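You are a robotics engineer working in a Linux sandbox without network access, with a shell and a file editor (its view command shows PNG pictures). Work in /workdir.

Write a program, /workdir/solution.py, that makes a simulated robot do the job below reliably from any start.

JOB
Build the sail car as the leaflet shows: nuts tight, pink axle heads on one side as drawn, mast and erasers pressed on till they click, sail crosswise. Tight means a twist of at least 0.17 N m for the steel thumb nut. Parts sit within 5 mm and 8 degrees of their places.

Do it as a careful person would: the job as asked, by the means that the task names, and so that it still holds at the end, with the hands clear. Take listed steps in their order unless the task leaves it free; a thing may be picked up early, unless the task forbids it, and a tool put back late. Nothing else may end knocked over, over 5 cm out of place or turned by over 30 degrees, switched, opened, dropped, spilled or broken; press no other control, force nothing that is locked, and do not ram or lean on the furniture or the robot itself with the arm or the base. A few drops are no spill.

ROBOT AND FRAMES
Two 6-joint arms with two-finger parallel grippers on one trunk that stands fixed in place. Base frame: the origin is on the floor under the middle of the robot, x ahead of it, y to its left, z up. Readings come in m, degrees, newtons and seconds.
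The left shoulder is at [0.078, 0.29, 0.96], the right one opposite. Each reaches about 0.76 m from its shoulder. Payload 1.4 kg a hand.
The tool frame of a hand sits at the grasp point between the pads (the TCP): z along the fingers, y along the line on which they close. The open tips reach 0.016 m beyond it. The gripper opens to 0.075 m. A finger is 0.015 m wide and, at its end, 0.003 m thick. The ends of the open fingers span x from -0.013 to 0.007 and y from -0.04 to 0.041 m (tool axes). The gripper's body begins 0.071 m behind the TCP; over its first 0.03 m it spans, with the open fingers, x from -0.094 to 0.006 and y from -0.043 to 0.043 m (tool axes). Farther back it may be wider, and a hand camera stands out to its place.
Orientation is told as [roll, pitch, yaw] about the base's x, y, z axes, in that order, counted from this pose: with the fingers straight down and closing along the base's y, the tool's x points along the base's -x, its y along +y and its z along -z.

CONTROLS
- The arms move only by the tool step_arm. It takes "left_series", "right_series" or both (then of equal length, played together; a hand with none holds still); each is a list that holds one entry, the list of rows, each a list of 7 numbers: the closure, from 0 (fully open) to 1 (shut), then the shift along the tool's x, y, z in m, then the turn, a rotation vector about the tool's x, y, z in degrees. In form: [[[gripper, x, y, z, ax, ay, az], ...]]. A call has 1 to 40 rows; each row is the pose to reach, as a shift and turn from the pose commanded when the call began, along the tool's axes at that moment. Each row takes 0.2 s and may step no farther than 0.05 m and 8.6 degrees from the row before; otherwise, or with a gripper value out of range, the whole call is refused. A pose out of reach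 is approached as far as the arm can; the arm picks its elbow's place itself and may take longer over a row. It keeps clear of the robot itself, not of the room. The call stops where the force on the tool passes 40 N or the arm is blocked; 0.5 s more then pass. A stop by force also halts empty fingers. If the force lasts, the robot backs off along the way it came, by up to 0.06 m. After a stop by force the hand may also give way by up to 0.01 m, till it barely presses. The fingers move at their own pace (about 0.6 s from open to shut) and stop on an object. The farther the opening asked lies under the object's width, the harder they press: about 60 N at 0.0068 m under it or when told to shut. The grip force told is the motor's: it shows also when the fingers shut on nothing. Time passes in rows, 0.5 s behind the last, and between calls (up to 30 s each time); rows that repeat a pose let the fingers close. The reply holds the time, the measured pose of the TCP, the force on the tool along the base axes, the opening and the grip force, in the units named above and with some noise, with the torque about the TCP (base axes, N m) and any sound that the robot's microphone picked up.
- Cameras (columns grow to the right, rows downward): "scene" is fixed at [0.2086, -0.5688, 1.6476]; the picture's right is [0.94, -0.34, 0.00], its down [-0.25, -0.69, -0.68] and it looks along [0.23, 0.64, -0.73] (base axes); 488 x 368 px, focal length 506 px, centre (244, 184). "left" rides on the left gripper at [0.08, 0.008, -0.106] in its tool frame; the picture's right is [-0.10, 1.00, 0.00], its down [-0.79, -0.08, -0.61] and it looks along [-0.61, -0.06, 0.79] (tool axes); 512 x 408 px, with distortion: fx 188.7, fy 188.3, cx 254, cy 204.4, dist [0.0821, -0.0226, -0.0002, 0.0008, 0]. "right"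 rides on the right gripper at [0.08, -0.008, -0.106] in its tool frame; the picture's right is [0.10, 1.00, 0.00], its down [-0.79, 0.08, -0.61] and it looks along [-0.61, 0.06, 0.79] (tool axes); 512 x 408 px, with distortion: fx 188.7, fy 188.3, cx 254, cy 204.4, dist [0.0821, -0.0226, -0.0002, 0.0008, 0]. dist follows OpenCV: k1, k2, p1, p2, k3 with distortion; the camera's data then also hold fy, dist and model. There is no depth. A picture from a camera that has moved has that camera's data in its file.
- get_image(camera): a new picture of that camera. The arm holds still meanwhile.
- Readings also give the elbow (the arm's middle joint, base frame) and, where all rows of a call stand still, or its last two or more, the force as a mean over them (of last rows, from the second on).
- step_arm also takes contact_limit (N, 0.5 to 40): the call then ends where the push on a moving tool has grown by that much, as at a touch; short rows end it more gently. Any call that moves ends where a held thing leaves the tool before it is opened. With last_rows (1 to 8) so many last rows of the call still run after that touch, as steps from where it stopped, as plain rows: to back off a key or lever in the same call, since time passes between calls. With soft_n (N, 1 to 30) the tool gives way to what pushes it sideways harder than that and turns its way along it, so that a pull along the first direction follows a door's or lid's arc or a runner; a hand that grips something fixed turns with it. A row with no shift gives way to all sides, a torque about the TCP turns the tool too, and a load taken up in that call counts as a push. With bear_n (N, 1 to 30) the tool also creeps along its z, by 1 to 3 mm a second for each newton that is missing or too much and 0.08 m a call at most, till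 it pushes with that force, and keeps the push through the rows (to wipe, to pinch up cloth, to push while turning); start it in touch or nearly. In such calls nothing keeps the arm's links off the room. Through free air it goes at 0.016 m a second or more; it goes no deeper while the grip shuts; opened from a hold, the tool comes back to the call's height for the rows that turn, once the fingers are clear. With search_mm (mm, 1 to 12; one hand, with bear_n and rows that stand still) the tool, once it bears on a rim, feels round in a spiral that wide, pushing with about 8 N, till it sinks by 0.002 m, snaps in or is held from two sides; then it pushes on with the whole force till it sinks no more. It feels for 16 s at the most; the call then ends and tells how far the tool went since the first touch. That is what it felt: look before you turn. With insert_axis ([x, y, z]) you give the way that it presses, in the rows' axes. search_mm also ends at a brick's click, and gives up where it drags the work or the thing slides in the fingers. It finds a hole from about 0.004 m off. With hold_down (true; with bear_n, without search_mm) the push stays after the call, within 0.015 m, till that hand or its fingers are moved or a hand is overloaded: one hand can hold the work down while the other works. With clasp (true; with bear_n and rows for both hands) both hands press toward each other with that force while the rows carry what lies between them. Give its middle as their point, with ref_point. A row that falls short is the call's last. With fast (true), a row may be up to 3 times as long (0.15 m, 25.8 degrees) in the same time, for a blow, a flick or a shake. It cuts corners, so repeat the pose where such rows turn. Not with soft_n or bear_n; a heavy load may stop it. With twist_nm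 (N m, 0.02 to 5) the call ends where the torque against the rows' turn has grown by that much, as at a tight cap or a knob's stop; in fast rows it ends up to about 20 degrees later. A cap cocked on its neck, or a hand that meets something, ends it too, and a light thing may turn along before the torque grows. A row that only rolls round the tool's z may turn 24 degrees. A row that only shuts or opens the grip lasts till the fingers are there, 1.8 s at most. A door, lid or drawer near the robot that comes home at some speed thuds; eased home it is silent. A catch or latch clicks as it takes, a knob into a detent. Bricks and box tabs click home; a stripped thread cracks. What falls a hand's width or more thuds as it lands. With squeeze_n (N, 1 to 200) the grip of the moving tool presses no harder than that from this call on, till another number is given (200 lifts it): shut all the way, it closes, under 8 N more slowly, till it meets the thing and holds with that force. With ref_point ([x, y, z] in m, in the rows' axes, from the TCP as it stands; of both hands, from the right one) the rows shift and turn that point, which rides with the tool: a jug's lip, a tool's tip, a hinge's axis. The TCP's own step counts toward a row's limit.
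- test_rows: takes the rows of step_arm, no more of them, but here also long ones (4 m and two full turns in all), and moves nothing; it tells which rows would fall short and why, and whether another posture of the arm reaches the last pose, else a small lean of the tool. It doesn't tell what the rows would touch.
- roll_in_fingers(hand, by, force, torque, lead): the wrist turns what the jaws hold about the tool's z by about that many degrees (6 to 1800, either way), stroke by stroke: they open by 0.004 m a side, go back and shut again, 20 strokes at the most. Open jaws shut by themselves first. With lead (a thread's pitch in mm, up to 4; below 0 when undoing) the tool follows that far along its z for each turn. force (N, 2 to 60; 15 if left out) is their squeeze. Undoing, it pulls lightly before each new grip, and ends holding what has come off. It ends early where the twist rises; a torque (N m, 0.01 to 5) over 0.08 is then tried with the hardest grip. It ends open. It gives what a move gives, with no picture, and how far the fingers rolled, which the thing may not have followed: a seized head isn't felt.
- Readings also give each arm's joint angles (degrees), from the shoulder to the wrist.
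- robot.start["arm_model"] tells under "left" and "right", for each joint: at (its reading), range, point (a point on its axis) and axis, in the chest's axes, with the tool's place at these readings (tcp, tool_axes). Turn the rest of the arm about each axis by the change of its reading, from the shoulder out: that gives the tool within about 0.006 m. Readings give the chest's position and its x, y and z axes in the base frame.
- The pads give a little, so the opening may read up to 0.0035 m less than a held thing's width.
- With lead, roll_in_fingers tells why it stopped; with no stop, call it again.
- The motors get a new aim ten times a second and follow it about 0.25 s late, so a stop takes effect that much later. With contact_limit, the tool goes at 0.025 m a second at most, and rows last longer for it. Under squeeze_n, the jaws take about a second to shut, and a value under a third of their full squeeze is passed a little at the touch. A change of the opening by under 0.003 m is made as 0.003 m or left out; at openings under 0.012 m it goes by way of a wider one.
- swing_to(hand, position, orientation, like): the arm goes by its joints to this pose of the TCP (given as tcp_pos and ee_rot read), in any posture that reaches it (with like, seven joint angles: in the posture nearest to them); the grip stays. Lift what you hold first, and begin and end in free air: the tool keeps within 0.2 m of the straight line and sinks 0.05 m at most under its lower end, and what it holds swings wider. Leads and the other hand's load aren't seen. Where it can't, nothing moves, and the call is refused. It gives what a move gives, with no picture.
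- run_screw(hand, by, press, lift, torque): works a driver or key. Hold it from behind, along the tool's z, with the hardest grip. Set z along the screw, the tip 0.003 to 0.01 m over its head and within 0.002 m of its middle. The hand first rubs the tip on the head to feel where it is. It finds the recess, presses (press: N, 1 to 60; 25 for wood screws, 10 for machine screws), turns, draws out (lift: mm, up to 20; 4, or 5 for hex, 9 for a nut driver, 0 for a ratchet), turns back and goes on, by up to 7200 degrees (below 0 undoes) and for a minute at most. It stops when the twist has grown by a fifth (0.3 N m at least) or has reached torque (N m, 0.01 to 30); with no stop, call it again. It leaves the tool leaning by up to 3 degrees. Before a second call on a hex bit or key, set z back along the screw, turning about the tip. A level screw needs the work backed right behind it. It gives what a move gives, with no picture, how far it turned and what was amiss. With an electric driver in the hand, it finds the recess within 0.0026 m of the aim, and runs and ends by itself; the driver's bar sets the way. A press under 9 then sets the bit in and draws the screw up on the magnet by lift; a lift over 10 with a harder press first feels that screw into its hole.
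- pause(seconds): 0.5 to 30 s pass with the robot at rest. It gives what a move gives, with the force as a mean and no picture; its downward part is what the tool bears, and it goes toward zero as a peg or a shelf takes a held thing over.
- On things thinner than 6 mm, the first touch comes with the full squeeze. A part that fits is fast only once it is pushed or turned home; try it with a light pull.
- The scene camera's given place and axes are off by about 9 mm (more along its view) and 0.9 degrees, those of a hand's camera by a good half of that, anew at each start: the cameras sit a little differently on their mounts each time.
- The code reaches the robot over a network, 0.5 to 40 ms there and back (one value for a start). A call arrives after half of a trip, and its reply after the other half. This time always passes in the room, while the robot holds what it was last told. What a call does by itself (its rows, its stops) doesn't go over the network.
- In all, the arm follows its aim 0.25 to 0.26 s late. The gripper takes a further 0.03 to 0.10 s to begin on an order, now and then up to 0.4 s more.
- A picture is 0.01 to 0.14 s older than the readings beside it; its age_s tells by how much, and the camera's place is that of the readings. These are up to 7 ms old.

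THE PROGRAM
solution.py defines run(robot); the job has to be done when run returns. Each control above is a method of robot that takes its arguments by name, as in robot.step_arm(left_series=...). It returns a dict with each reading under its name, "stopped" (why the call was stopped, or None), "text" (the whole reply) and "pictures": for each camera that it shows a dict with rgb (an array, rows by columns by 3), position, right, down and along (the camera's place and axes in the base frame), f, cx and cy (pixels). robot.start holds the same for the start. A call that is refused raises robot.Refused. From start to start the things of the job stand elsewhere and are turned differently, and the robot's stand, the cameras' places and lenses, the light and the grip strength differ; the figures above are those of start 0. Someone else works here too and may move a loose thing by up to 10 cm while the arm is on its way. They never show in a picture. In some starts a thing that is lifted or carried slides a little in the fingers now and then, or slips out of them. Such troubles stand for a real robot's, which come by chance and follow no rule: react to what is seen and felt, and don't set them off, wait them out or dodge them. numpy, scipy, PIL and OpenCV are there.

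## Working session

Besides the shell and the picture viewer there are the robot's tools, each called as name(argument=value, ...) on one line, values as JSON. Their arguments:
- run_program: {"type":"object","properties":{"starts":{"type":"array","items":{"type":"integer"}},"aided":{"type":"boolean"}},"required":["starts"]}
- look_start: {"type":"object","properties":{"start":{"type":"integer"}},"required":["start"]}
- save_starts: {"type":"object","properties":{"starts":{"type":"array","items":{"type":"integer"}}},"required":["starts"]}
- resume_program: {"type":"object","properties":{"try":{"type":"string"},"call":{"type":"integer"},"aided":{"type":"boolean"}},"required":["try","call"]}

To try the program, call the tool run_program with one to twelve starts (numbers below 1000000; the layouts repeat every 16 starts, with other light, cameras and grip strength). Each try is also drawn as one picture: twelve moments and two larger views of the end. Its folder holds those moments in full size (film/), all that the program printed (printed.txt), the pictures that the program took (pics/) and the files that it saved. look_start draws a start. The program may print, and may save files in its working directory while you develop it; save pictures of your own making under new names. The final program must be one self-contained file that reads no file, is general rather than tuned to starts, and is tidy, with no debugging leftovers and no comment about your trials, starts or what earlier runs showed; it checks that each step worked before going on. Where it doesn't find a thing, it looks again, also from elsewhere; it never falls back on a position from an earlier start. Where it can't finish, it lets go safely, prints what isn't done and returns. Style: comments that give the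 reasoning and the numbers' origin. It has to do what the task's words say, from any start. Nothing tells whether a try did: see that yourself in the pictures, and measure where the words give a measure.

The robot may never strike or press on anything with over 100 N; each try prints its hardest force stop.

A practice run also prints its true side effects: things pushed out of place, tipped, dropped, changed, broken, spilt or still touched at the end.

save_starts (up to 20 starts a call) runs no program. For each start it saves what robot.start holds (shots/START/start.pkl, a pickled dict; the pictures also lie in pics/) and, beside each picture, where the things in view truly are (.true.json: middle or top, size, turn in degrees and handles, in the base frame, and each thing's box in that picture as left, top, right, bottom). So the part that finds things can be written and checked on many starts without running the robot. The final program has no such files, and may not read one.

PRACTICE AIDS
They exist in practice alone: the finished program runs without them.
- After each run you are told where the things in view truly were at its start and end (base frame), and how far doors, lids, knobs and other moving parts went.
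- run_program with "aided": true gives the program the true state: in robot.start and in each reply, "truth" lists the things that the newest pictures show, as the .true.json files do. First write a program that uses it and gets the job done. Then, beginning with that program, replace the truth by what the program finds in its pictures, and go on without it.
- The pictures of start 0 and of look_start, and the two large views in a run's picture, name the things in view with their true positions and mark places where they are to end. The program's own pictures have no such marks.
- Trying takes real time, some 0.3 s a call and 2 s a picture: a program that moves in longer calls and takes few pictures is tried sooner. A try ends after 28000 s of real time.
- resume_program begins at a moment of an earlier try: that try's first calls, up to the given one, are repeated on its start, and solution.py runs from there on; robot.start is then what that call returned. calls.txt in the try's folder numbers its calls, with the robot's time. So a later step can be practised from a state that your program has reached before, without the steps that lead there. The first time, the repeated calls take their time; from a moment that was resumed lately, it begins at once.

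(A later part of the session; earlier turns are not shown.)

```bash
cd /workdir; cat src/a_head.py src/b_vision.py src/c_kin.py
```

```text
import copy
import itertools
from functools import partial

import cv2
import numpy as np
from scipy.linalg import block_diag
from scipy.sparse.csgraph import dijkstra
from scipy.spatial import ConvexHull, cKDTree
from scipy.spatial.transform import Rotation

X, Y, Z = np.eye(3)


# ---------------------------------------------------------------------------------------------
# Poses: 4 x 4 matrices. Lengths are in mm and angles in degrees, except at the robot's calls.
# ---------------------------------------------------------------------------------------------

def unit(v):
    v = np.asarray(v, float)
    return v / np.maximum(np.linalg.norm(v, axis=-1, keepdims=True), 1e-12)


def turn(vector):
    """The rotation matrix of a rotation vector in degrees."""
    return cv2.Rodrigues(np.radians(np.asarray(vector, float)))[0]


def turn_of(R):
    """The rotation vector, in degrees, of a rotation matrix or a pose."""
    return Rotation.from_matrix(R[:3, :3]).as_rotvec(degrees=True)


def pose(p=(0, 0, 0), R=None):
    T = np.eye(4)
    T[:3, 3] = p
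    if R is not None:
        T[:3, :3] = R
    return T


def inv(T):
    return pose(-T[:3, :3].T @ T[:3, 3], T[:3, :3].T)


def apply(T, points):
    return np.asarray(points, float) @ T[:3, :3].T + T[:3, 3]


def nudge(step):
    """The pose of six numbers: a shift and a rotation vector."""
    return pose(step[:3], turn(step[3:]))


def offset(A, B):
    """The six numbers that lead from pose A to pose B, in A's axes."""
    D = inv(A) @ B
    return np.r_[D[:3, 3], turn_of(D)]


def shifted(T, shift):
    return pose(shift) @ T


def turned(T, vector, about):
    """T after a rotation about a point; vector and point are in the frame that T is given in."""
    R = turn(vector)
    return pose(about - R @ about, R) @ T


def angle(a, b):
    return np.degrees(np.arccos(np.clip(unit(a) @ unit(b), -1, 1)))


def swing(a, b):
    """The shortest rotation vector that takes direction a to direction b."""
    axis = np.cross(unit(a), unit(b))
    if np.linalg.norm(axis) < 1e-9:
        axis = np.cross(a, X if abs(unit(a)[0]) < 0.9 else Y)
    return unit(axis) * angle(a, b)


def along(p, direction):
    """A pose at p whose z axis has the given direction."""
    return pose(p, turn(swing(Z, direction)))


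def rms(values):
    return float(np.sqrt(np.mean(np.square(values))))


def spread(*deviations):
    """The covariance of independent numbers with these standard deviations."""
    return np.diag(np.square(deviations).astype(float))


def between(A, B, share):
    """The pose on the straight way from A to B."""
    return A @ nudge(share * offset(A, B))

# ---------------------------------------------------------------------------------------------
# Seeing: things are built of convex solids, and their edges are fitted to a picture's edges.
# ---------------------------------------------------------------------------------------------

STEP = 1.0          # mm between the points laid on a solid's edges
SPACING = 2.5       # px between those of them that are used in a picture
GAMMA = 2.2         # pixel values go with this root of the light
BEYOND = np.array([150.0, 160, 160])    # walls, floor and leaflet are all light and greyish
STEEL = ((170, 180, 190), (100, 110, 120))      # it mirrors the room, so it may as well look dark or white


class Hull:
    """A convex solid with flat faces. paint is its colour on top and at the sides."""

    def __init__(self, corners, paint, seen=True):
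        self.corners, self.paint, self.seen = np.array(corners, float), paint, seen
        self.middle = self.corners.mean(0)
        self.reach = np.linalg.norm(self.corners - self.middle, axis=1).max()
        self.hull = ConvexHull(self.corners)
        self.planes = np.unique(self.hull.equations.round(7), axis=0)

    def edges(self):
        """Rows of: point, tangent, the normals of the two faces, running number."""
        rows, hull = [], self.hull
        for i, face in enumerate(hull.simplices):
            for k, j in enumerate(hull.neighbors[i]):
                n1, n2 = hull.equations[i, :3], hull.equations[j, :3]
                if j > i and n1 @ n2 < 0.99999:
                    a, b = self.corners[np.delete(face, k)]
                    n = max(1, round(np.linalg.norm(b - a) / STEP))
                    points = a + np.outer((np.arange(n) + 0.5) / n, b - a)
                    rows.append(np.c_[points, np.tile(np.r_[unit(b - a), n1, n2], (n, 1)), np.arange(n) - n // 2])
        return np.vstack(rows)

    def outline(self, eye):
        return np.zeros((0, 13))

    def wire(self):
        """Points on the edges, for telling how near other things come."""
        rows = self.edges()
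        return np.vstack([self.corners, rows[rows[:, 12] % (4 if self.reach < 100 else 12) == 0, :3]])

    def cast(self, eye, rays):
        """How far each ray goes till it enters the solid, and the normal there."""
        rate = rays @ self.planes[:, :3].T
        rate[np.abs(rate) < 1e-12] = 1e-12
        t = -(self.planes[:, :3] @ eye + self.planes[:, 3]) / rate
        entering = np.where(rate < 0, t, -np.inf)
        face, enter = entering.argmax(1), entering.max(1)
        hit = (enter > 0) & (enter < np.where(rate > 0, t, np.inf).min(1))
        return np.where(hit, enter, np.inf), self.planes[face, :3]

    def distance(self, points):
        return (points @ self.planes[:, :3].T + self.planes[:, 3]).max(1)


class Round:
    """A cylinder or cone from a to b with the radii r0 and r1. `scale` squashes it along its own axes."""

    def __init__(self, a, b, r0, r1, paint, seen=True):
        a, b = np.array(a, float), np.array(b, float)
        self.frame, self.length = along(a, b - a), np.linalg.norm(b - a)
        self.r0, self.slope, self.paint, self.seen = r0, (r1 - r0) / self.length, paint, seen
        self.middle, self.reach, self.scale = (a + b) / 2, np.hypot(self.length / 2, max(r0, r1)), np.ones(3)

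    def _rows(self, around, height, tangent, cap):
        out = np.c_[np.cos(around), np.sin(around), 0 * around]
        side = unit(out / self.scale - self.slope * Z)
        points = out * self.scale * (self.r0 + self.slope * height)[:, None] + np.outer(height, Z)
        R = self.frame[:3, :3].T
        other = np.tile(cap * Z, (len(out), 1)) if cap else -side
        return np.c_[apply(self.frame, points), unit(tangent(out) * self.scale) @ R, side @ R, other @ R,
                     np.arange(len(out)) - len(out) // 2]

    def edges(self):
        rows = []
        for height, cap in ((0, -1), (self.length, 1)):
            n = max(8, round(2 * np.pi * (self.r0 + self.slope * height) / STEP))
            rows.append(self._rows(np.arange(n) * 2 * np.pi / n, np.full(n, height), lambda o: np.cross(Z, o), cap))
        return np.vstack(rows)

    def outline(self, eye):
        """The two lines where the side turns away from the eye."""
        x, y, z = apply(inv(self.frame), eye) / self.scale
        cosine = (self.r0 + self.slope * z) / max(np.hypot(x, y), 1e-9)
        n = round(self.length / STEP)
        if abs(cosine) >= 1 or n < 2:
            return np.zeros((0, 13))
        height = (np.arange(n) + 0.5) / n * self.length
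        return np.vstack([self._rows(np.full(n, np.arctan2(y, x) + s * np.arccos(cosine)), height,
                                     lambda o: Z + self.slope * o, 0) for s in (-1, 1)])

    def wire(self):
        """Rings of points, for telling how near other things come."""
        around = np.linspace(0, 2 * np.pi, 8 if self.r0 < 9 else 16, endpoint=False)
        heights = np.linspace(0, self.length, 2 + int(self.length / max(8, self.r0)))
        return apply(self.frame, [[(self.r0 + self.slope * h) * np.cos(a), (self.r0 + self.slope * h) * np.sin(a), h]
                                  for h in heights for a in around])

    def cast(self, eye, rays):
        o, d, k = apply(inv(self.frame), eye) / self.scale, rays @ self.frame[:3, :3] / self.scale, self.slope
        r = self.r0 + k * o[2]
        a = d[:, 0] ** 2 + d[:, 1] ** 2 - (k * d[:, 2]) ** 2
        b = d[:, 0] * o[0] + d[:, 1] * o[1] - k * r * d[:, 2]
        with np.errstate(all='ignore'):
            t = (-b - np.sqrt(b * b - a * (o[0] ** 2 + o[1] ** 2 - r * r))) / a
            height = o[2] + t * d[:, 2]
            t = np.where((t > 0) & (height >= 0) & (height <= self.length), t, np.inf)
            level = np.where(d[:, 2] > 0, 0, self.length)
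            tc = (level - o[2]) / d[:, 2]
            cap = (tc > 0) & (tc < t) & (np.hypot(o[0] + tc * d[:, 0], o[1] + tc * d[:, 1]) <= self.r0 + k * level)
        t = np.where(cap, tc, t)
        side = unit(unit((o + d * np.minimum(t, 1e6)[:, None]) * [1, 1, 0]) - k * Z)
        return t, np.where(cap[:, None], -np.sign(d[:, 2:]) * Z, side) @ self.frame[:3, :3].T

    def distance(self, points):
        x, y, z = apply(inv(self.frame), points).T
        return np.maximum(np.hypot(x, y) - self.r0 - self.slope * np.clip(z, 0, self.length),
                          np.maximum(-z, z - self.length))


def box(x, y, z, paint, seen=True):
    return Hull(list(itertools.product(x, y, z)), paint, seen)


def rod(z0, z1, r0, r1, paint, at=(0, 0), seen=True):
    return Round((*at, z0), (*at, z1), r0, r1, paint, seen)


class Thing:
    """Solids that move as one, and their pose T in the board's frame."""

    def __init__(self, name, solids, T=None):
        self.name, self.solids, self.T = name, solids, np.eye(4) if T is None else T
        self.middles = np.array([s.middle for s in solids])
        self.reaches = np.array([s.reach for s in solids])
        frames = [s.wire() for s in solids]
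        self.wire = np.vstack(frames)
        self.lows, self.highs = np.array([f.min(0) for f in frames]), np.array([f.max(0) for f in frames])
        self.low, self.high = self.lows.min(0), self.highs.max(0)
        self.middle, self.reach = (self.low + self.high) / 2, np.linalg.norm(self.high - self.low) / 2
        self._edges = None

    @property
    def p(self):
        return self.T[:3, 3]

    @property
    def axis(self):
        return self.T[:3, 2]

    def at(self, height):
        return self.p + height * self.axis

    def edges(self, eye):
        """The edge points that face the eye, in the thing's own frame, each with its solid's number."""
        def numbered(rows_of):
            rows = [(rows_of(s), i) for i, s in enumerate(self.solids) if s.seen]
            return np.vstack([np.zeros((0, 14))] + [np.c_[r, np.full(len(r), i)] for r, i in rows])
        if self._edges is None:
            self._edges = numbered(lambda s: s.edges())
        eye, E = apply(inv(self.T), eye), self._edges
        sight = eye - E[:, :3]
        facing = ((sight * E[:, 6:9]).sum(1) > 0) | ((sight * E[:, 9:12]).sum(1) > 0)
        return np.vstack([E[facing], numbered(lambda s: s.outline(eye))])

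    @property
    def centre(self):
        return apply(self.T, self.middle)

    def distance(self, points, within):
        """The least distance of the points from the thing (below 0 inside it), capped at `within`."""
        points = (points - self.p) @ self.T[:3, :3]
        points = points[((points > self.low - within) & (points < self.high + within)).all(1)]
        if not len(points):
            return within
        near = ((self.lows < points.max(0) + within) & (self.highs > points.min(0) - within)).all(1)
        return min([within] + [self.solids[i].distance(points).min() for i in np.flatnonzero(near)])


def clearance(these, those, within):
    """The least gap between two groups of things, capped at `within`. Convex solids can only meet with an edge."""
    centres, reaches = np.array([b.centre for b in those]).reshape(-1, 3), np.array([b.reach for b in those])
    gap = within
    for a in these:
        wire = apply(a.T, a.wire)
        for i in np.flatnonzero(np.linalg.norm(centres - a.centre, axis=1) < reaches + a.reach + within):
            b = those[i]
            gap = min(gap, b.distance(wire, within), a.distance(apply(b.T, b.wire), within))
            if gap < -3:
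                return gap
    return gap


def render(things, eye, rays, skip=None):
    """For each unit ray: the distance to the first solid, its colour, and the thing's number."""
    far, colour, owner = np.full(len(rays), np.inf), np.tile(BEYOND, (len(rays), 1)), np.full(len(rays), -1)
    for n, thing in enumerate(things):
        o, d = apply(inv(thing.T), eye), rays @ thing.T[:3, :3]
        to = thing.middles - o
        square = (to * to).sum(1) - thing.reaches ** 2
        near = (to @ d.T) > np.where(square > 0, np.sqrt(np.abs(square)), -np.inf)[:, None]
        if skip is not None:
            own = np.flatnonzero(skip[0] == n)
            near[skip[1][own], own] = False
        for k in np.flatnonzero(near.any(1)):
            i = np.flatnonzero(near[k])
            t, normal = thing.solids[k].cast(o, d[i])
            first = t < far[i]
            i = i[first]
            top, side = np.array(thing.solids[k].paint, float)
            up = np.clip(normal[first] @ thing.T[2, :3], -0.4, 1)
            far[i], colour[i], owner[i] = t[first], side * (top / side) ** up[:, None], n
    return far, colour, owner


def tone(rgb):
    """Logarithmic colours: their differences hardly depend on the light or the colour cast."""
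    return np.log(rgb + 18.0)


def weigh(step):
    """Shadows change brightness, not hue: so brightness counts less in a colour step."""
    return step - 0.55 * step.mean(-1, keepdims=True)


class View:
    """A picture and the pose T of its camera (x right, y down, z along the view)."""

    def __init__(self, picture):
        self.rgb = np.asarray(picture['rgb'], np.float32)[..., :3]
        self.size = np.array(self.rgb.shape[1::-1])
        self.f = np.array([picture['f'], picture.get('fy', picture['f'])], float)
        self.centre = np.array([picture['cx'], picture['cy']]) - 0.5     # pixel (0, 0) spans 0 to 1
        self.lens = np.r_[picture.get('dist', np.zeros(5)), np.zeros(5)][:5]
        u, _, v = np.linalg.svd(np.c_[picture['right'], picture['down'], picture['along']])
        self.T = pose(1000 * np.asarray(picture['position']), u @ v)
        self.light = cv2.GaussianBlur((self.rgb / 255) ** GAMMA, (0, 0), 0.7)
        self.known_slopes = {}

    def slopes(self, blur):
        """Each pixel's colour steps to the right and downward, in the picture blurred by so many px."""
        if blur not in self.known_slopes:
            tones = weigh(tone(cv2.GaussianBlur(self.rgb, (0, 0), blur)))
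            self.known_slopes[blur] = np.dstack(np.gradient(tones, axis=(1, 0))).reshape(-1, 6) * np.float32(2.5 * blur)
        return self.known_slopes[blur]

    def pixels(self, points):
        """Pixels of points given in the camera's frame; far outside the picture if they aren't in view."""
        xy = points[..., :2] / np.maximum(points[..., 2:], 1e-6)
        r2 = (xy * xy).sum(-1)
        outside, r2 = r2 > 3.2, np.minimum(r2, 3.2)
< truncated lines 353-380 >
...hings):
        if thing in wanted:
            E = thing.edges(eye)
            points, tangents = apply(thing.T, E[:, :3]), E[:, 3:6] @ thing.T[:3, :3].T
            px = view.project(points)
            run = view.project(points + 0.1 * STEP * tangents) - px
            stride = np.maximum(1, np.round(0.1 * spacing / np.maximum(np.linalg.norm(run, axis=1), 1e-3)))
            keep = view.inside(px) & (E[:, 12] % stride == 0) & (stride < 4 * spacing)
            rows.append(np.c_[points, px, unit(run[:, ::-1] * [1, -1]), np.full(len(E), n), E[:, 13]][keep])
    rows = np.vstack(rows)
    if len(rows):
        sight = rows[:, :3] - eye
        far = render(things, eye, unit(sight), rows[:, 7:].T.astype(int))[0]
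        rows = rows[far > np.linalg.norm(sight, axis=1) - 0.3]
    step, plain = np.zeros((0, 3)), np.zeros(0)
    if len(rows):
        across = rows[:, None, 3:5] + np.array([-2.4, -0.5, 0.5, 2.4])[:, None] * rows[:, None, 5:7]
        steps = weigh(np.diff(tone(render(things, eye, view.rays(across))[1]).reshape(-1, 4, 3), axis=1))
        step, sizes = steps[:, 1], np.linalg.norm(steps, axis=2)
        # An edge with another one close beside it is blurred into it and so counts less.
        plain = 1 / (1 + (3 * (sizes[:, 0] + sizes[:, 2]) / np.maximum(sizes[:, 1], 1e-3)) ** 2)
    shiny = np.array([things[n].solids[k].paint is STEEL for n, k in rows[:, 7:].astype(int)], bool)
    keep = np.linalg.norm(step, axis=1) > 0.12
    step[shiny] = 0
    rows = rows[keep]
    return Edges(view, rows[:, :3], rows[:, 5:7], step[keep], plain[keep], rows[:, 7].astype(int))


class Edges:
    """Points on edges, with the edge's normal in the picture and the colour step along it (0: any step)."""

    def __init__(self, view, points, normal, step, plain, source=None):
        self.view, self.points, self.normal, self.step, self.plain = view, points, normal, step, plain
        self.source, self.shiny = source, ~step.any(1)
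        self.size = np.where(self.shiny, 0.5, np.linalg.norm(step, axis=1))

    def __len__(self):
        return len(self.points)

    def every(self, n):
        return Edges(self.view, self.points[::n], self.normal[::n], self.step[::n], self.plain[::n], self.source[::n])

    def search(self, px, reach):
        """Looks across each edge within `reach` px: the best place, and how well it fits (0 to 1)."""
        s = np.arange(-reach - 1.5, reach + 1.51, 0.5)
        line = px[:, None] + s[:, None] * self.normal[:, None]
        side = (self.normal[:, ::-1] * [1, -1])[:, None]
        colours = np.maximum(sum(self.view.sample(line + k * side) for k in (-1, 0, 1)) / 3, 0)
        tones = tone(255 * colours ** (1 / GAMMA))
        step = weigh(tones[:, 4:] - tones[:, :-4])
        strength = np.linalg.norm(step, axis=2)
        match = np.where(self.shiny[:, None], strength, (step * unit(self.step)[:, None]).sum(2))
        likeness = np.clip(match / np.maximum(strength, 1e-6), 0, 1)
        fit = np.clip(match / (0.3 * self.size[:, None] + 0.03), 0, 1) * likeness ** 2
        i = np.arange(len(px))
        peaks = (match[:, 1:-1] >= match[:, :-2]) & (match[:, 1:-1] > match[:, 2:])
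        best = (peaks * fit[:, 1:-1] * np.exp(-0.5 * (s[3:-3] / reach) ** 2) * (2 + np.tanh(match[:, 1:-1]))).argmax(1) + 1
        # The lens blurs light, not tones: so the place of a step in brightness is taken from the light.
        # A step in hue is better taken from the tones, where the shading of round things hardly shifts it.
        light = colours[:, 4:] - colours[:, :-4]
        light = (light * unit(light[i, best])[:, None]).sum(2)
        hue = step - step.mean(2, keepdims=True)
        hued = np.sqrt(3) * self.step.std(1) > np.maximum(0.93 * self.size, 0.3)
        slope = np.where(hued[:, None], (hue * unit(hue[i, best])[:, None]).sum(2), light)
        top = best
        for _ in range(3):
            top = np.clip(top + np.stack([slope[i, top + k] for k in (-1, 0, 1)]).argmax(0) - 1, 1, slope.shape[1] - 2)
        a, b, c = slope[i, top - 1], slope[i, top], slope[i, top + 1]
        fine = 0.5 * (a - c) / np.minimum(a - 2 * b + c, -1e-9)
        good = peaks[i, best - 1] & (np.abs(fine) <= 0.6) & self.view.inside(px)
        return px + (s[top + 2] + 0.5 * np.clip(fine, -1, 1))[:, None] * self.normal, fit[i, best] * good

    def agreement(self, px, blur):
        """For many guesses of the points' pixels (guesses by points by 2): how well the picture agrees."""
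        slopes, normal, scores = self.view.slopes(blur), self.normal[self.shiny], []
        wanted = ((self.normal[:, :, None] * unit(self.step)[:, None]).reshape(-1, 6)).astype(np.float32)
        for part in np.array_split(px, max(1, px.size // 400000)):
            at = np.clip(np.rint(part).astype(int), 0, self.view.size - 1)
            found = slopes[at[..., 1] * self.view.size[0] + at[..., 0]]
            match, steel = np.einsum('gpk,pk->gp', found, wanted), found[:, self.shiny]
            match[:, self.shiny] = np.linalg.norm(steel[..., :3] * normal[:, :1] + steel[..., 3:] * normal[:, 1:], axis=2)
            likeness = np.clip(match / (np.sqrt(np.einsum('gpk,gpk->gp', found, found)) + 1e-6), 0, 1)
            fit = np.clip(match / (0.5 * self.size + 0.05), 0, 1) * likeness ** (2 + 4 * self.shiny)
            scores.append((fit * self.view.inside(part, 0)).mean(1))
        return np.concatenate(scores)


def settle(pixels_of, sets, information, reaches, start=None):
    """
    Fits a few numbers to edges. pixels_of(numbers) gives the pixels of each set's points; `information`
    (an inverse covariance) holds the numbers near 0. Returns them, their covariance, and for each point
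    whether its edge was found where the fit puts it.
    """
    n = len(information)
    x = np.zeros(n) if start is None else np.array(start, float)
    normal, plain = np.vstack([e.normal for e in sets]), np.concatenate([e.plain for e in sets])
    for reach in reaches:
        px = pixels_of(x)
        found, fit = (np.concatenate(a) for a in zip(*[e.search(p, reach) for e, p in zip(sets, px)]))
        px = np.vstack(px)
        J = np.stack([((np.vstack(pixels_of(x + 0.01 * d)) - px) * normal).sum(1) / 0.01 for d in np.eye(n)], 1)
        fit = fit * (np.abs(J).max(1) < 1e3)
        gap, dx = ((found - px) * normal).sum(1), np.zeros(n)
        for scale in np.geomspace(reach / 1.5, max(0.45, reach / 6), 6):
            # Neighbouring points err alike, so each counts as if it were good to 1 px only.
            weight = fit * (0.15 + 0.85 * plain) / (1 + ((gap - J @ dx) / scale) ** 2) ** (1 if reach > 3 else 1.5)
            H = J.T @ (J * weight[:, None]) + information
            dx = np.linalg.solve(H, J.T @ (gap * weight) - information @ x)
        x = x + dx
    return x, np.linalg.inv(H), (fit > 0.3) & (np.abs(gap - J @ dx) < 1.0)


def guess(sets, pixels_of, doubt):
    """
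    A rough start for settle: draws many shifts and turns from the covariance `doubt`, keeps those that
    agree best with the pictures, and draws again round them. pixels_of(shifts, rotations) gives the pixels.
    """
    random, middle = np.random.default_rng(0), np.zeros(6)
    for _ in range(4):
        draws = random.multivariate_normal(middle, 1.5 * doubt, 700, method='eigh')
        draws[0] = middle
        pixels = pixels_of(draws[:, :3], Rotation.from_rotvec(draws[:, 3:], degrees=True).as_matrix())
        spread = max(np.median(np.linalg.norm(px[:50] - px[0], axis=2)) for px in pixels)
        if spread < 1.5:
            break
        blur = 4 if spread > 12 else 2.5 if spread > 5 else 1.5
        best = np.argsort(-sum(len(e) * e.agreement(px, blur) for e, px in zip(sets, pixels)))[:8]
        middle, doubt = draws[best[0]], 0.5 * np.cov(draws[best].T) + 0.06 * doubt
    return middle


class Fit:
    """
    Moves cameras and loose things till the things' edges lie on those in the pictures. `loose` gives for
    each view or thing that may move a frame and the covariance of its shift and turn in that frame.
    `riders` tells which things move along with which view. Only the `wanted` things' edges are used.
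    """

    def __init__(self, views, things, wanted, loose, riders):
        self.views, self.things, self.wanted, self.loose, self.riders = views, things, wanted, loose, riders
        self.movers = list(loose)
        self.homes = {m: m.T for m in self.movers + list(riders)}
        self.x = np.zeros(6 * len(loose))
        for mover in self.movers:
            self.roughly(mover)
        information = block_diag(*[np.linalg.inv(doubt) for _, doubt in loose.values()])
        for spacing, reaches in ((5, (5, 3)), (SPACING, (3, 2, 1.5))):
            self.sets = [edges_of(view, things, wanted, spacing) for view in views]
            self.sets = [e for e in self.sets if len(e)]
            self.doubts, self.hits = np.linalg.inv(information), np.zeros(0, bool)
            if self.sets:
                self.x, self.doubts, self.hits = settle(self.projector(), self.sets, information, reaches, self.x)
            self.move(self.x)

    def block(self, mover):
        return slice(6 * self.movers.index(mover), 6 * self.movers.index(mover) + 6)

    def move(self, x):
        steps = {m: frame @ nudge(x[self.block(m)]) @ inv(frame) for m, (frame, _) in self.loose.items()}
        for m, home in self.homes.items():
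            m.T = steps.get(self.riders.get(m), np.eye(4)) @ steps.get(m, np.eye(4)) @ home

    def projector(self):
        groups = [[(thing, e.source == n, apply(inv(thing.T), e.points[e.source == n]))
                   for n, thing in enumerate(self.things) if thing in self.homes and (e.source == n).any()]
                  for e in self.sets]

        def pixels_of(x):
            self.move(x)
            pixels = []
            for edges, group in zip(self.sets, groups):
                points = edges.points.copy()
                for thing, own, local in group:
                    points[own] = apply(thing.T, local)
                pixels.append(edges.view.project(points))
            return pixels
        return pixels_of

    def roughly(self, mover):
        """Searches for one mover alone, where it may be farther off than settle reaches."""
        frame, doubt = self.loose[mover]
        if np.sqrt(np.trace(doubt[:3, :3])) + 2 * np.sqrt(np.trace(doubt[3:, 3:])) < 4.5:
            return
        camera = mover in self.views
        if camera:
            sets = [edges_of(mover, self.things, [t for t in self.wanted if t not in self.riders], 9)]
        else:
            sets = [edges_of(view, self.things, [mover], 4) for view in self.views]
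        sets = [e.every(1 + len(e) // 200) for e in sets if len(e) > 5]
        frame = mover.T @ inv(self.homes[mover]) @ frame

        def pixels_of(shifts, turns):
            local = [apply(inv(frame), e.points) for e in sets]
            moved = [(p - shifts[:, None]) @ turns if camera else p @ turns.swapaxes(1, 2) + shifts[:, None] for p in local]
            return [e.view.project(apply(frame, p)) for e, p in zip(sets, moved)]
        if sets:
            self.x[self.block(mover)] = guess(sets, pixels_of, doubt)
            self.move(self.x)

    def doubt(self, mover):
        return self.doubts[self.block(mover), self.block(mover)]

    def weights(self, things, view=None):
        numbers = [n for n, thing in enumerate(self.things) if thing in things]
        return np.concatenate([[]] + [e.plain * np.isin(e.source, numbers) * (view in (None, e.view)) for e in self.sets])

    def share(self, things, view=None):
        """Which share of these things' edges was found; a handful of points counts for little."""
        weights = self.weights(things, view)
        return float(weights @ self.hits / (weights.sum() + 3))


# ---------------------------------------------------------------------------------------------
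# An arm's geometry, as robot.start["arm_model"] gives it. side is +1 (left) or -1 (right).
# ---------------------------------------------------------------------------------------------

ROOT = np.array([60.0, 300.0, 0.0])     # the left arm's first joint, from the chest
SHOULDER, UPPER, FORE, WRIST, HAND = 20.0, 264.0, 252.24, 74.0, 166.5      # the links' lengths
BEND = 13.76                            # the elbow's reading when the arm is straight
ASIDE = 44.0                            # the TCP lies this far off the roll axis, along the tool's x
LOWEST = np.array([-148.0, -88, 2, -88, 2, -118])
HIGHEST = np.array([173.0, 118, 175, 88, 178, 118])
DOWN = np.diag([-1.0, 1.0, -1.0])       # the tool's axes at roll, pitch, yaw = 0


def spin(axis, degrees):
    """Rotation matrices about x, y or z (axis 0, 1 or 2) for one angle or many."""
    a, i, j = np.radians(degrees), (axis + 1) % 3, (axis + 2) % 3
    R = np.zeros(np.shape(a) + (3, 3))
    R[..., axis, axis] = 1
    R[..., i, i] = R[..., j, j] = np.cos(a)
    R[..., j, i], R[..., i, j] = np.sin(a), -np.sin(a)
    return R


def chain(q, side):
    """For six joint angles: a point on each joint's axis, those axes, and the tool's pose from the chest."""
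    A = spin(2, -side * q[0])
    upper, fore, B = A @ spin(1, [q[1], q[1] + q[2] - BEND, q[1] + q[2] + q[3]])
    C = B @ spin(0, -side * (q[4] - 90))
    R = C @ spin(2, -side * q[5])
    points = np.cumsum([ROOT * [1, side, 1], SHOULDER * A[:, 0], UPPER * upper[:, 2], FORE * fore[:, 2],
                        WRIST * B[:, 2], HAND * C[:, 2]], axis=0)
    axes = np.array([-side * Z, A[:, 1], A[:, 1], A[:, 1], -side * B[:, 0], -side * C[:, 2]])
    return points, axes, pose(points[5] + ASIDE * R[:, 0], R)


def jacobian(q, side, at=(0, 0, 0)):
    """How a point of the tool shifts and turns (chest's axes) for each degree of each joint."""
    points, axes, T = chain(q, side)
    return np.vstack([np.radians(np.cross(axes, apply(T, at) - points)).T, axes.T])


def solve_joints(T, side):
    """The joint angles for one tool pose or many (from the chest), and the reach to spare in mm."""
    R = T[..., :3, :3]
    w = T[..., :3, 3] - HAND * R[..., 2] - ASIDE * R[..., 0] - ROOT * [1, side, 1]
    bearing = np.degrees(np.arctan2(w[..., 1], w[..., 0]))
    M = spin(2, -bearing) @ R
    pitch = np.degrees(np.arctan2(M[..., 0, 2], M[..., 2, 2])) % 360
    lean = -np.degrees(np.arcsin(np.clip(M[..., 1, 2], -1, 1)))
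    N = spin(0, -lean) @ spin(1, -pitch) @ M
    roll = np.degrees(np.arctan2(N[..., 1, 0], N[..., 0, 0]))
    out = np.hypot(w[..., 0], w[..., 1]) - SHOULDER - WRIST * np.sin(np.radians(pitch))
    up = w[..., 2] - WRIST * np.cos(np.radians(pitch))
    span = np.hypot(out, up)
    bend = np.arccos(np.clip((span ** 2 - UPPER ** 2 - FORE ** 2) / (2 * UPPER * FORE), -1, 1))
    shoulder = np.degrees(np.arctan2(out, up) - np.arctan2(FORE * np.sin(bend), UPPER + FORE * np.cos(bend)))
    elbow = np.degrees(bend) + BEND
    q = np.stack([-side * bearing, shoulder, elbow, pitch - shoulder - elbow, 90 - side * lean, -side * roll], -1)
    return q, UPPER + FORE - span
```

```bash
cd /workdir; sed -n 248,285p src/b_vision.py; cat src/d_kit.py
```

```text
    def pixels(self, points):
        """Pixels of points given in the camera's frame; far outside the picture if they aren't in view."""
        xy = points[..., :2] / np.maximum(points[..., 2:], 1e-6)
        r2 = (xy * xy).sum(-1)
        outside, r2 = r2 > 3.2, np.minimum(r2, 3.2)
        k1, k2, p1, p2, k3 = self.lens
        x, y = xy[..., 0], xy[..., 1]
        gain = 1 + r2 * (k1 + r2 * (k2 + r2 * k3))
        xy = np.stack([x * gain + 2 * p1 * x * y + p2 * (r2 + 2 * x * x),
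                       y * gain + 2 * p2 * x * y + p1 * (r2 + 2 * y * y)], -1)
        return np.where(outside[..., None], -1e4, xy * self.f + self.centre)

    def project(self, points):
        return self.pixels(apply(inv(self.T), points))

    def rays(self, pixels):
        K = np.array([[self.f[0], 0, self.centre[0]], [0, self.f[1], self.centre[1]], [0, 0, 1]])
        xy = cv2.undistortPoints(np.asarray(pixels, float).reshape(-1, 1, 2), K, self.lens)[:, 0]
        return unit(np.c_[xy, np.ones(len(xy))]) @ self.T[:3, :3].T

    def inside(self, pixels, margin=3):
        return np.all((pixels >= margin) & (pixels <= self.size - 1 - margin), axis=-1)

    def sample(self, pixels, image=None):
        """The light (or another image) at a table (rows by columns by 2) of pixels."""
        return cv2.remap(self.light if image is None else image, pixels.astype(np.float32), None,
                         cv2.INTER_CUBIC, borderMode=cv2.BORDER_REPLICATE)


def edges_of(view, things, wanted, spacing=SPACING):
    """The edges of `wanted` that the view should show, with all `things` in the way or behind them."""
    eye, rows = view.T[:3, 3], [np.zeros((0, 9))]
    for n, thing in enumerate(things):
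        if thing in wanted:
            E = thing.edges(eye)
            points, tangents = apply(thing.T, E[:, :3]), E[:, 3:6] @ thing.T[:3, :3].T
            px = view.project(points)


# ---------------------------------------------------------------------------------------------
# The kit. Its sizes were measured in close-up pictures. The board's frame has its origin in the
# middle of the board's top, x toward the car's nose, y to the car's left and z up.
# ---------------------------------------------------------------------------------------------

# Colours as they look on a face that points up and on one that points sideways.
SLATE, TABLE = ((85, 115, 135), (70, 60, 45)), ((175, 175, 135), (105, 105, 80))
PLY, GROOVE = ((190, 190, 155), (65, 60, 40)), ((120, 120, 100), (70, 65, 45))
WOOD, CORK = ((140, 115, 80), (65, 50, 30)), ((130, 115, 80), (85, 75, 50))
TYRE, BLUE = ((170, 185, 165), (105, 120, 105)), ((30, 60, 140), (20, 40, 95))
GREEN, YELLOW = ((55, 160, 95), (25, 90, 45)), ((185, 175, 55), (130, 120, 30))
PINK, CEDAR = ((185, 130, 185), (130, 85, 130)), ((185, 175, 130), (140, 125, 90))
PURPLE, WHITE = ((100, 60, 160), (65, 35, 110)), ((195, 210, 215), (125, 135, 135))
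RED, ORANGE = ((160, 50, 50), (115, 35, 35)), ((205, 125, 45), (140, 80, 25))
GREY, HOLE = ((55, 62, 66), (35, 40, 40)), ((35, 35, 30), (30, 30, 25))

TABLE_TOP = -11.0           # the board is 11 mm thick
BOARD_HEIGHT = 751.0        # of its top, over the floor
CHASSIS_TOP, DECK_TOP, STUD_TOP = 32.0, 40.0, 52.0
STUD_X, AXLE_X, MAST_X = 28.0, 58.0, 102.5
WHEEL_Y, WHEEL_RADIUS, HUB_HALF = 47.5, 25.5, 10.8
AXLE_LENGTH, HEAD_LENGTH, MAST_LENGTH, COLLAR_TOP = 159.0, 14.0, 162.0, 60.0
NUT_HEIGHT, ERASER_LENGTH, SAIL_HEIGHT = 14.0, 37.0, 75.0
WHEEL_STORES = ((0, 190), (0, 270), (-25, -190), (-25, -270))
HUB_STORES = ((50, -190), (50, -270))
AXLE_STORES = (-120, 120)

# How far off a thing may be, in mm and degrees: lying level or tilted, between the pads, in the cradle, or nudged.
LEVEL, TILTED = spread(1.5, 1.5, 0.3, 0.5, 0.5, 3), spread(2, 2, 0.7, 6, 6, 6)
SNUG, SLIPPED = spread(1, 0.4, 1, 0.6, 2, 0.6), spread(5, 0.5, 5, 1.5, 12, 1.5)
CRADLED, ASTRAY = spread(0.4, 0.4, 0.05, 0.05, 0.05, 0.3), spread(5, 5, 2, 3, 3, 8)


def fence(x, y, half_x, half_y, bar, height):
    """Four low bars round a part's place."""
    x0, x1, y0, y1, z = x - half_x, x + half_x, y - half_y, y + half_y, (0, height)
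    return [box((x0, x0 + bar), (y0, y1), z, WOOD), box((x1 - bar, x1), (y0, y1), z, WOOD),
            box((x0 + bar, x1 - bar), (y0, y0 + bar), z, WOOD), box((x0 + bar, x1 - bar), (y1 - bar, y1), z, WOOD)]


def make_board():
    """The board with its label, the chassis' cradle, and the holders of the other parts."""
    solids = [box((-150, 150), (-350, 350), (TABLE_TOP, 0), SLATE), box((-145, -131), (-60, 60), (0, 0.2), WHITE),
              box((-97.6, -85.7), (-24, 24), (0, 22), WOOD), box((121, 132.6), (-24, 24), (0, 22), WOOD),
              box((-85.7, 121), (-24, 24), (0, 14), WOOD), box((107.3, 132.7), (-182.7, -157.3), (0, 22), WOOD),
              rod(0, 7.4, 4.7, 4.7, WOOD, (125, 105))]
    for s in (-1, 1):
        solids.append(box((-25.8, 25.8), (s * 35.8, s * 45.4), (0, 26), WOOD))
        solids.append(box((-145, -85), (-255 + s * 46, -255 + s * 53.7), (0, 8), WOOD))
        for x in (-AXLE_X, AXLE_X):
            solids += fence(x, s * WHEEL_Y, 22, 11.7, 3.3, 5.8)
    for x, y in WHEEL_STORES:
        solids += fence(x, y, 22, 12, 3.1, 5.8)
    for x, y in HUB_STORES:
        solids += fence(x, y, 12, 23.1, 3.2, 3.2)
    for x, y in itertools.product(AXLE_STORES, (205, 285)):
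        for x0, x1, top in ((-14, -5.6, 16.7), (-5.6, 5.6, 12), (5.6, 14, 16.7)):
            solids.append(box((x + x0, x + x1), (y - 3.8, y + 3.8), (0, top), WOOD))
    return Thing('board', solids)


def make_table():
    """The table round the board, and the room taken by the leaning leaflet and by the tub behind the board."""
    leaflet = [(x + 0.75 * (z - TABLE_TOP), y, z) for x in (180, 230) for y in (-400, 400) for z in (TABLE_TOP, 260)]
    return Thing('table', [box((-197, 400), (-520, 480), (TABLE_TOP - 25, TABLE_TOP), TABLE, False),
                           Hull(leaflet, (BEYOND, BEYOND), False),
                           box((130, 400), (-650, -355), (TABLE_TOP, 100), (BEYOND, BEYOND), False)])


def make_shelf():
    """The plate that carries the arms, in the chest's frame."""
    return Thing('shelf', [box((-90, 170), (-430, 430), (-110, -65), GREY, False)])


def ground(points):
    """The height of the board or the table under the points."""
    return np.where((np.abs(points[..., :2]) <= (150, 350)).all(-1), 0, TABLE_TOP)


def make_chassis():
    width, height, a, b = (-35, 35), (14.5, CHASSIS_TOP), AXLE_X - 5.8, AXLE_X + 5.8
    solids = [box(x, width, height, PLY) for x in ((-85, -b), (-a, a), (b, 85))]
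    solids += [box((85, 120), (-20, 20), height, PLY), rod(31, CHASSIS_TOP + 0.05, 5.75, 5.75, HOLE, (MAST_X, 0))]
    for s in (-1, 1):
        solids += [box((s * a, s * b), width, (14.5, 21), GROOVE), rod(CHASSIS_TOP, STUD_TOP, 3, 3, STEEL, (s * STUD_X, 0))]
    return Thing('chassis', solids)


def spins(step, flips=False):
    """Turns about a part's own z, so many degrees apart; with `flips` also with that axis reversed."""
    turns = [pose(R=spin(2, a)) for a in np.arange(0, 360, step)]
    return np.array(turns + [pose(R=spin(0, 180)) @ T for T in turns if flips])


def grasp(point, pitch, depth, frame=np.eye(3)):
    """
    A tool pose in a part's frame. The fingers close along the frame's y and come down its z, pitched about
    y. The part's `point` lies between the pads, `depth` from their tips and in the middle of their width.
    """
    R = frame @ spin(1, -pitch) @ DOWN
    return pose(point - R @ [1 - 0.3 * max(depth - 6, 0), 0, TIP - depth], R)


def bite(height, pitch, depth):
    """A grasp across a rod along z. The pads reach `depth` past its axis, and cover it evenly round that height."""
    R = spin(1, -pitch) @ DOWN
    corners = np.array([(7.2, 0, 0), (7.2, 0, TIP), (-5.2, 0, TIP), (-18.5, 0, 0)]) @ R.T
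    past = corners[:, 0] * np.sign(R[0, 2])
    past += depth - past.max()
    ends = [a + (b - a) * u / (u - v) for a, b, u, v in zip(corners, np.roll(corners, 1, 0), past, np.roll(past, 1))
            if (u > 0) != (v > 0)]
    return pose(height * Z - np.mean(ends, 0), R)


class Part(Thing):
    """
    A loose part. likes: the poses in which it looks the same. grasps: rows of (tool pose, width between the
    pads, cost). squeeze: in N. rests: how it can lie on a flat top. way_out: the lift that frees it.
    """

    def __init__(self, name, solids, T, likes, grasps, squeeze, rests, way_out=20.0):
        super().__init__(name, solids, T)
        self.likes, self.squeeze, self.rests, self.way_out = likes, squeeze, rests, way_out
        self.grasps, self.widths, self.costs = (np.array(column) for column in zip(*grasps))
        self.round = len(likes) > 4
        self.known = self.sure = self.stored = T is not None
        self.doubt, self.roomy, self.leans = LEVEL, {}, []
        self.fitted, self.tight, self.presses = False, False, 0

    def nearest(self, place):
        """Of the poses that look like `place`, the one nearest to the part's own."""
        like = max(place @ self.likes, key=lambda T: (T[:3, :3] * self.T[:3, :3]).sum())
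        return pose(like[:3, 3], turn(swing(self.axis, like[:3, 2])) @ self.T[:3, :3]) if self.round else like

    def lose(self):
        self.known = self.sure = self.stored = self.fitted = False

    def squash(self, share):
        """Shows the part as it looks when the pads, which close along its y, leave it this share of its width."""


class Eraser(Part):

    def squash(self, share):
        self._edges = None
        for solid in self.solids:
            solid.scale = np.array([1, min(share, 1), 1])


def make_deck():
    solids = [box((-80, 80), (-28, 28), (-4, 4), GREEN)]
    solids += [rod(-4.05, 4.05, 4.3, 4.3, HOLE, (x, 0)) for x in (-STUD_X, STUD_X)]
    grasps = [(grasp(0 * Z, pitch, depth), 56, abs(depth - 3) / 2)
              for pitch in range(-45, 46, 5) for depth in (0, 1, 2, 3)]
    return Part('deck', solids, pose((-115, -255, 12), spin(2, 90)), spins(180, True), grasps, 25, [pose(4 * Z)])


def make_nut():
    """A twelve-sided head, 10 mm high, on a boss. The origin lies halfway up the whole."""
    half = NUT_HEIGHT / 2
    solids = [rod(-3, half, 11.85, 11.85, STEEL), rod(-half, -3, 7, 7, STEEL), rod(-half - 0.05, half + 0.05, 3.5, 3.5, HOLE)]
    grasps = [(grasp(2 * Z, pitch, depth), 23.5, (6 - depth) / 2) for pitch in range(-180, 180, 5) for depth in (2, 4, 6)]
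    # One that lies on its head is turned over in two goes, by way of its side. For that the hand has to lean far
    # over, and so to take it high up. Let go 12 degrees short of its side, it falls onto it.
    grasps += [(grasp(-1 * Z, s * pitch, 2), 23.5, 3) for pitch in range(125, 160, 5) for s in (-1, 1)]
    nut = Part('nut', solids, None, spins(10), grasps, 20, [pose(half * Z), along(half * Z, -Z), along(11.7 * Z, X)])
    nut.leans = [pose(13 * Z, spin(1, 102))]
    return nut


def make_wheel(x, y):
    solids = [rod(-5.9, 5.9, WHEEL_RADIUS, WHEEL_RADIUS, TYRE), rod(-6, 6, 24.7, 24.7, BLUE),
              rod(-HUB_HALF, HUB_HALF, 9.3, 9.3, CORK), rod(-HUB_HALF - 0.05, HUB_HALF + 0.05, 6.3, 6.3, HOLE)]
    # By the faces, between the rim and the hub; a wheel that has fallen over only by the tyre.
    grasps = [(grasp(19 * Y, pitch, 5, spin(0, -90)), 12, (pitch / 30) ** 2) for pitch in range(-40, 41, 10)]
    grasps += [(grasp(0 * Z, pitch, 4), 51, 6) for pitch in range(-60, 61, 10)]
    rests = [along(WHEEL_RADIUS * Z, X), pose(12.8 * Z, spin(1, 16))]
    return Part('wheel', solids, along((x, y, WHEEL_RADIUS), Y), spins(10, True), grasps, 20, rests)


def pencil(start, length, radius, paint):
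    """A pencil's shaft from `start` on, its sharpened cone and its lead."""
    return [rod(start, length - 15, radius, radius, paint), rod(length - 15, length - 4.4, radius, 2.3, CEDAR),
            rod(length - 4.4, length, 2.3, 0.8, HOLE if paint is YELLOW else paint)]


def make_axle(x):
    solids = [rod(0, HEAD_LENGTH, 8.3, 8.3, PINK)] + pencil(HEAD_LENGTH, AXLE_LENGTH, 4.85, YELLOW)
    # By the head, so that it can be pushed all the way in.
    grasps = [(bite(height, pitch, depth), 16.5, abs(height - 7) / 2 + (8 - depth) / 3)
              for pitch in range(-140, 141, 10) if abs(pitch) > 30 for height in (4, 7) for depth in (5, 8)]
    return Part('axle', solids, along((x, 318.5, 17.1), -Y), spins(10), grasps, 30, [along(8.3 * Z, (1, 0, -0.025))])


def make_eraser(name, paint, T):
    """A cap eraser: its opening lies at the origin, and z runs to its closed end."""
    solids = [rod(0, 28.5, 8.3, 8.3, paint), rod(28.5, ERASER_LENGTH, 8.3, 3.8, paint),
              rod(-0.05, 1, 6.6, 6.6, 0.55 * np.array(paint))]
    grasps = [(bite(height, pitch, depth), 16.5, abs(height - 19) / 4 + (5.5 - depth) / 1.5)
              for pitch in range(-140, 141, 10) if abs(pitch) > 30 for height in (15, 19) for depth in (3.5, 5.5)]
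    return Eraser(name, solids, T, spins(10), grasps, 12, [along(8.3 * Z, X)])


def make_mast():
    solids = pencil(0, MAST_LENGTH, 5.35, PURPLE) + [rod(COLLAR_TOP - 5, COLLAR_TOP, 7.6, 7.6, TYRE)]
    # The lower the grasp, the less a slant in the fingers moves the foot.
    grasps = [(grasp(height * Z, pitch, 12), 10, height / 30)
              for pitch in range(-130, 131, 10) for height in range(40, 131, 10) if abs(height - COLLAR_TOP) > 15]
    return Part('mast', solids, pose((120, -170, 0)), spins(10), grasps, 60, [along(5.3 * Z, (1, 0, 0.04))], 35)


def make_sail():
    height = (0, SAIL_HEIGHT)
    solids = [box((-0.9, 0.9), (-45.6, 45.6), height, WHITE), rod(*height, 7.2, 7.2, WHITE),
              rod(-0.05, SAIL_HEIGHT + 0.05, 5.6, 5.6, HOLE)]
    solids += [box((-1, 1), (s * 18.8, s * 34.3), height, RED) for s in (-1, 1)]
    # By the tube, a finger on either side of the card, which lets them close up to 30 degrees askew.
    grasps = [(grasp(level * Z, pitch, 7, spin(2, 90 + skew)), 14.5, (skew / 20) ** 2)
              for pitch in range(-100, 101, 5) for skew in range(-20, 21, 10) for level in (62, 69)]
    return Part('sail', solids, pose((120, -275, 0)), spins(180), grasps, 10, [np.eye(4)], 40)


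# ---------------------------------------------------------------------------------------------
# A hand's shape, in the tool frame of the left one; the right one is its mirror image in y.
# ---------------------------------------------------------------------------------------------

TIP = 15.5          # the fingertips reach this far beyond the TCP
FULL_GAP = 75.0

# The fingers' outline as the hand's camera sees it: the finger's side (0: the rail), and the corners.
OUTLINE = ((-1, ((7.25, -1.66, 11.77), (7.43, -6.22, -14.96), (7.77, -23.03, -56.2), (6.3, -24.52, -63.27), (-40, -24.09, -63.42))),
           (-1, ((-53.45, -1.75, -41.74), (-18.3, 0, -0.18), (-5.13, 0, 14.53), (6.95, 0, 13.65))),
           (1, ((-41.98, 25.21, -69.89), (3.92, 24.64, -70.3), (7.11, 22.29, -51.8), (7.73, 6.48, -15.38), (6.21, 2.38, 13.69))),
           (1, ((3.01, 0, 14.53), (-5.62, 0, 14.79), (-18.73, 0, 0.04), (-49.49, 1.84, -36.65))),
           (1, ((7.16, -12.2, -65.35), (6.92, -31.99, -65.25))),
           (0, ((-0.68, -1.3, -71.55), (-0.47, -19.4, -71.66))))


def make_finger(outward):
    """A thin wedge at the tip and a thick one behind it; the pad lies in the plane y = 0."""
    waist = [(7.5, 0, -15), (7.5, 6.5, -15), (-31, 0, -15), (-31, 3, -15)]
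    tip = [(x, y, TIP) for x in (7.2, -5.2) for y in (0, 2.4)]
    root = [(7.5, 23, -54), (7, 25, -70), (7, 0, -70), (-42, 25, -70), (-78, 0, -70), (-78, 3, -70)]
    heel = [(x, y, z) for x, z in ((-55, -44), (-55, -70), (-96, -70), (-96, -62)) for y in (0, 8)]
    return Thing('finger', [Hull(np.array(corners) * [1, outward, 1], GREY, False)
                            for corners in (waist + tip, waist + root, heel)])


def make_palm(side):
    """The gripper's body, its motor, and the camera on its stick."""
    camera = list(itertools.product((-18, 18), (-17, 17), (-32, 2))) @ spin(1, 37.5)
    return Thing('palm', [box((-94, 7), (-47, 47), (-101, -69), GREY, False),
                          rod(-150, -101, 36, 36, GREY, (-ASIDE, 0), False),
                          Round((-15, 0, -135), (85, 8 * side, -126), 7, 7, GREY, False),
                          Hull(camera + [80, 8 * side, -106], GREY, False)])


def make_link(length, radius):
    return Thing('link', [rod(-radius, length + radius, radius, radius, (BEYOND, BEYOND), seen=False)])
```

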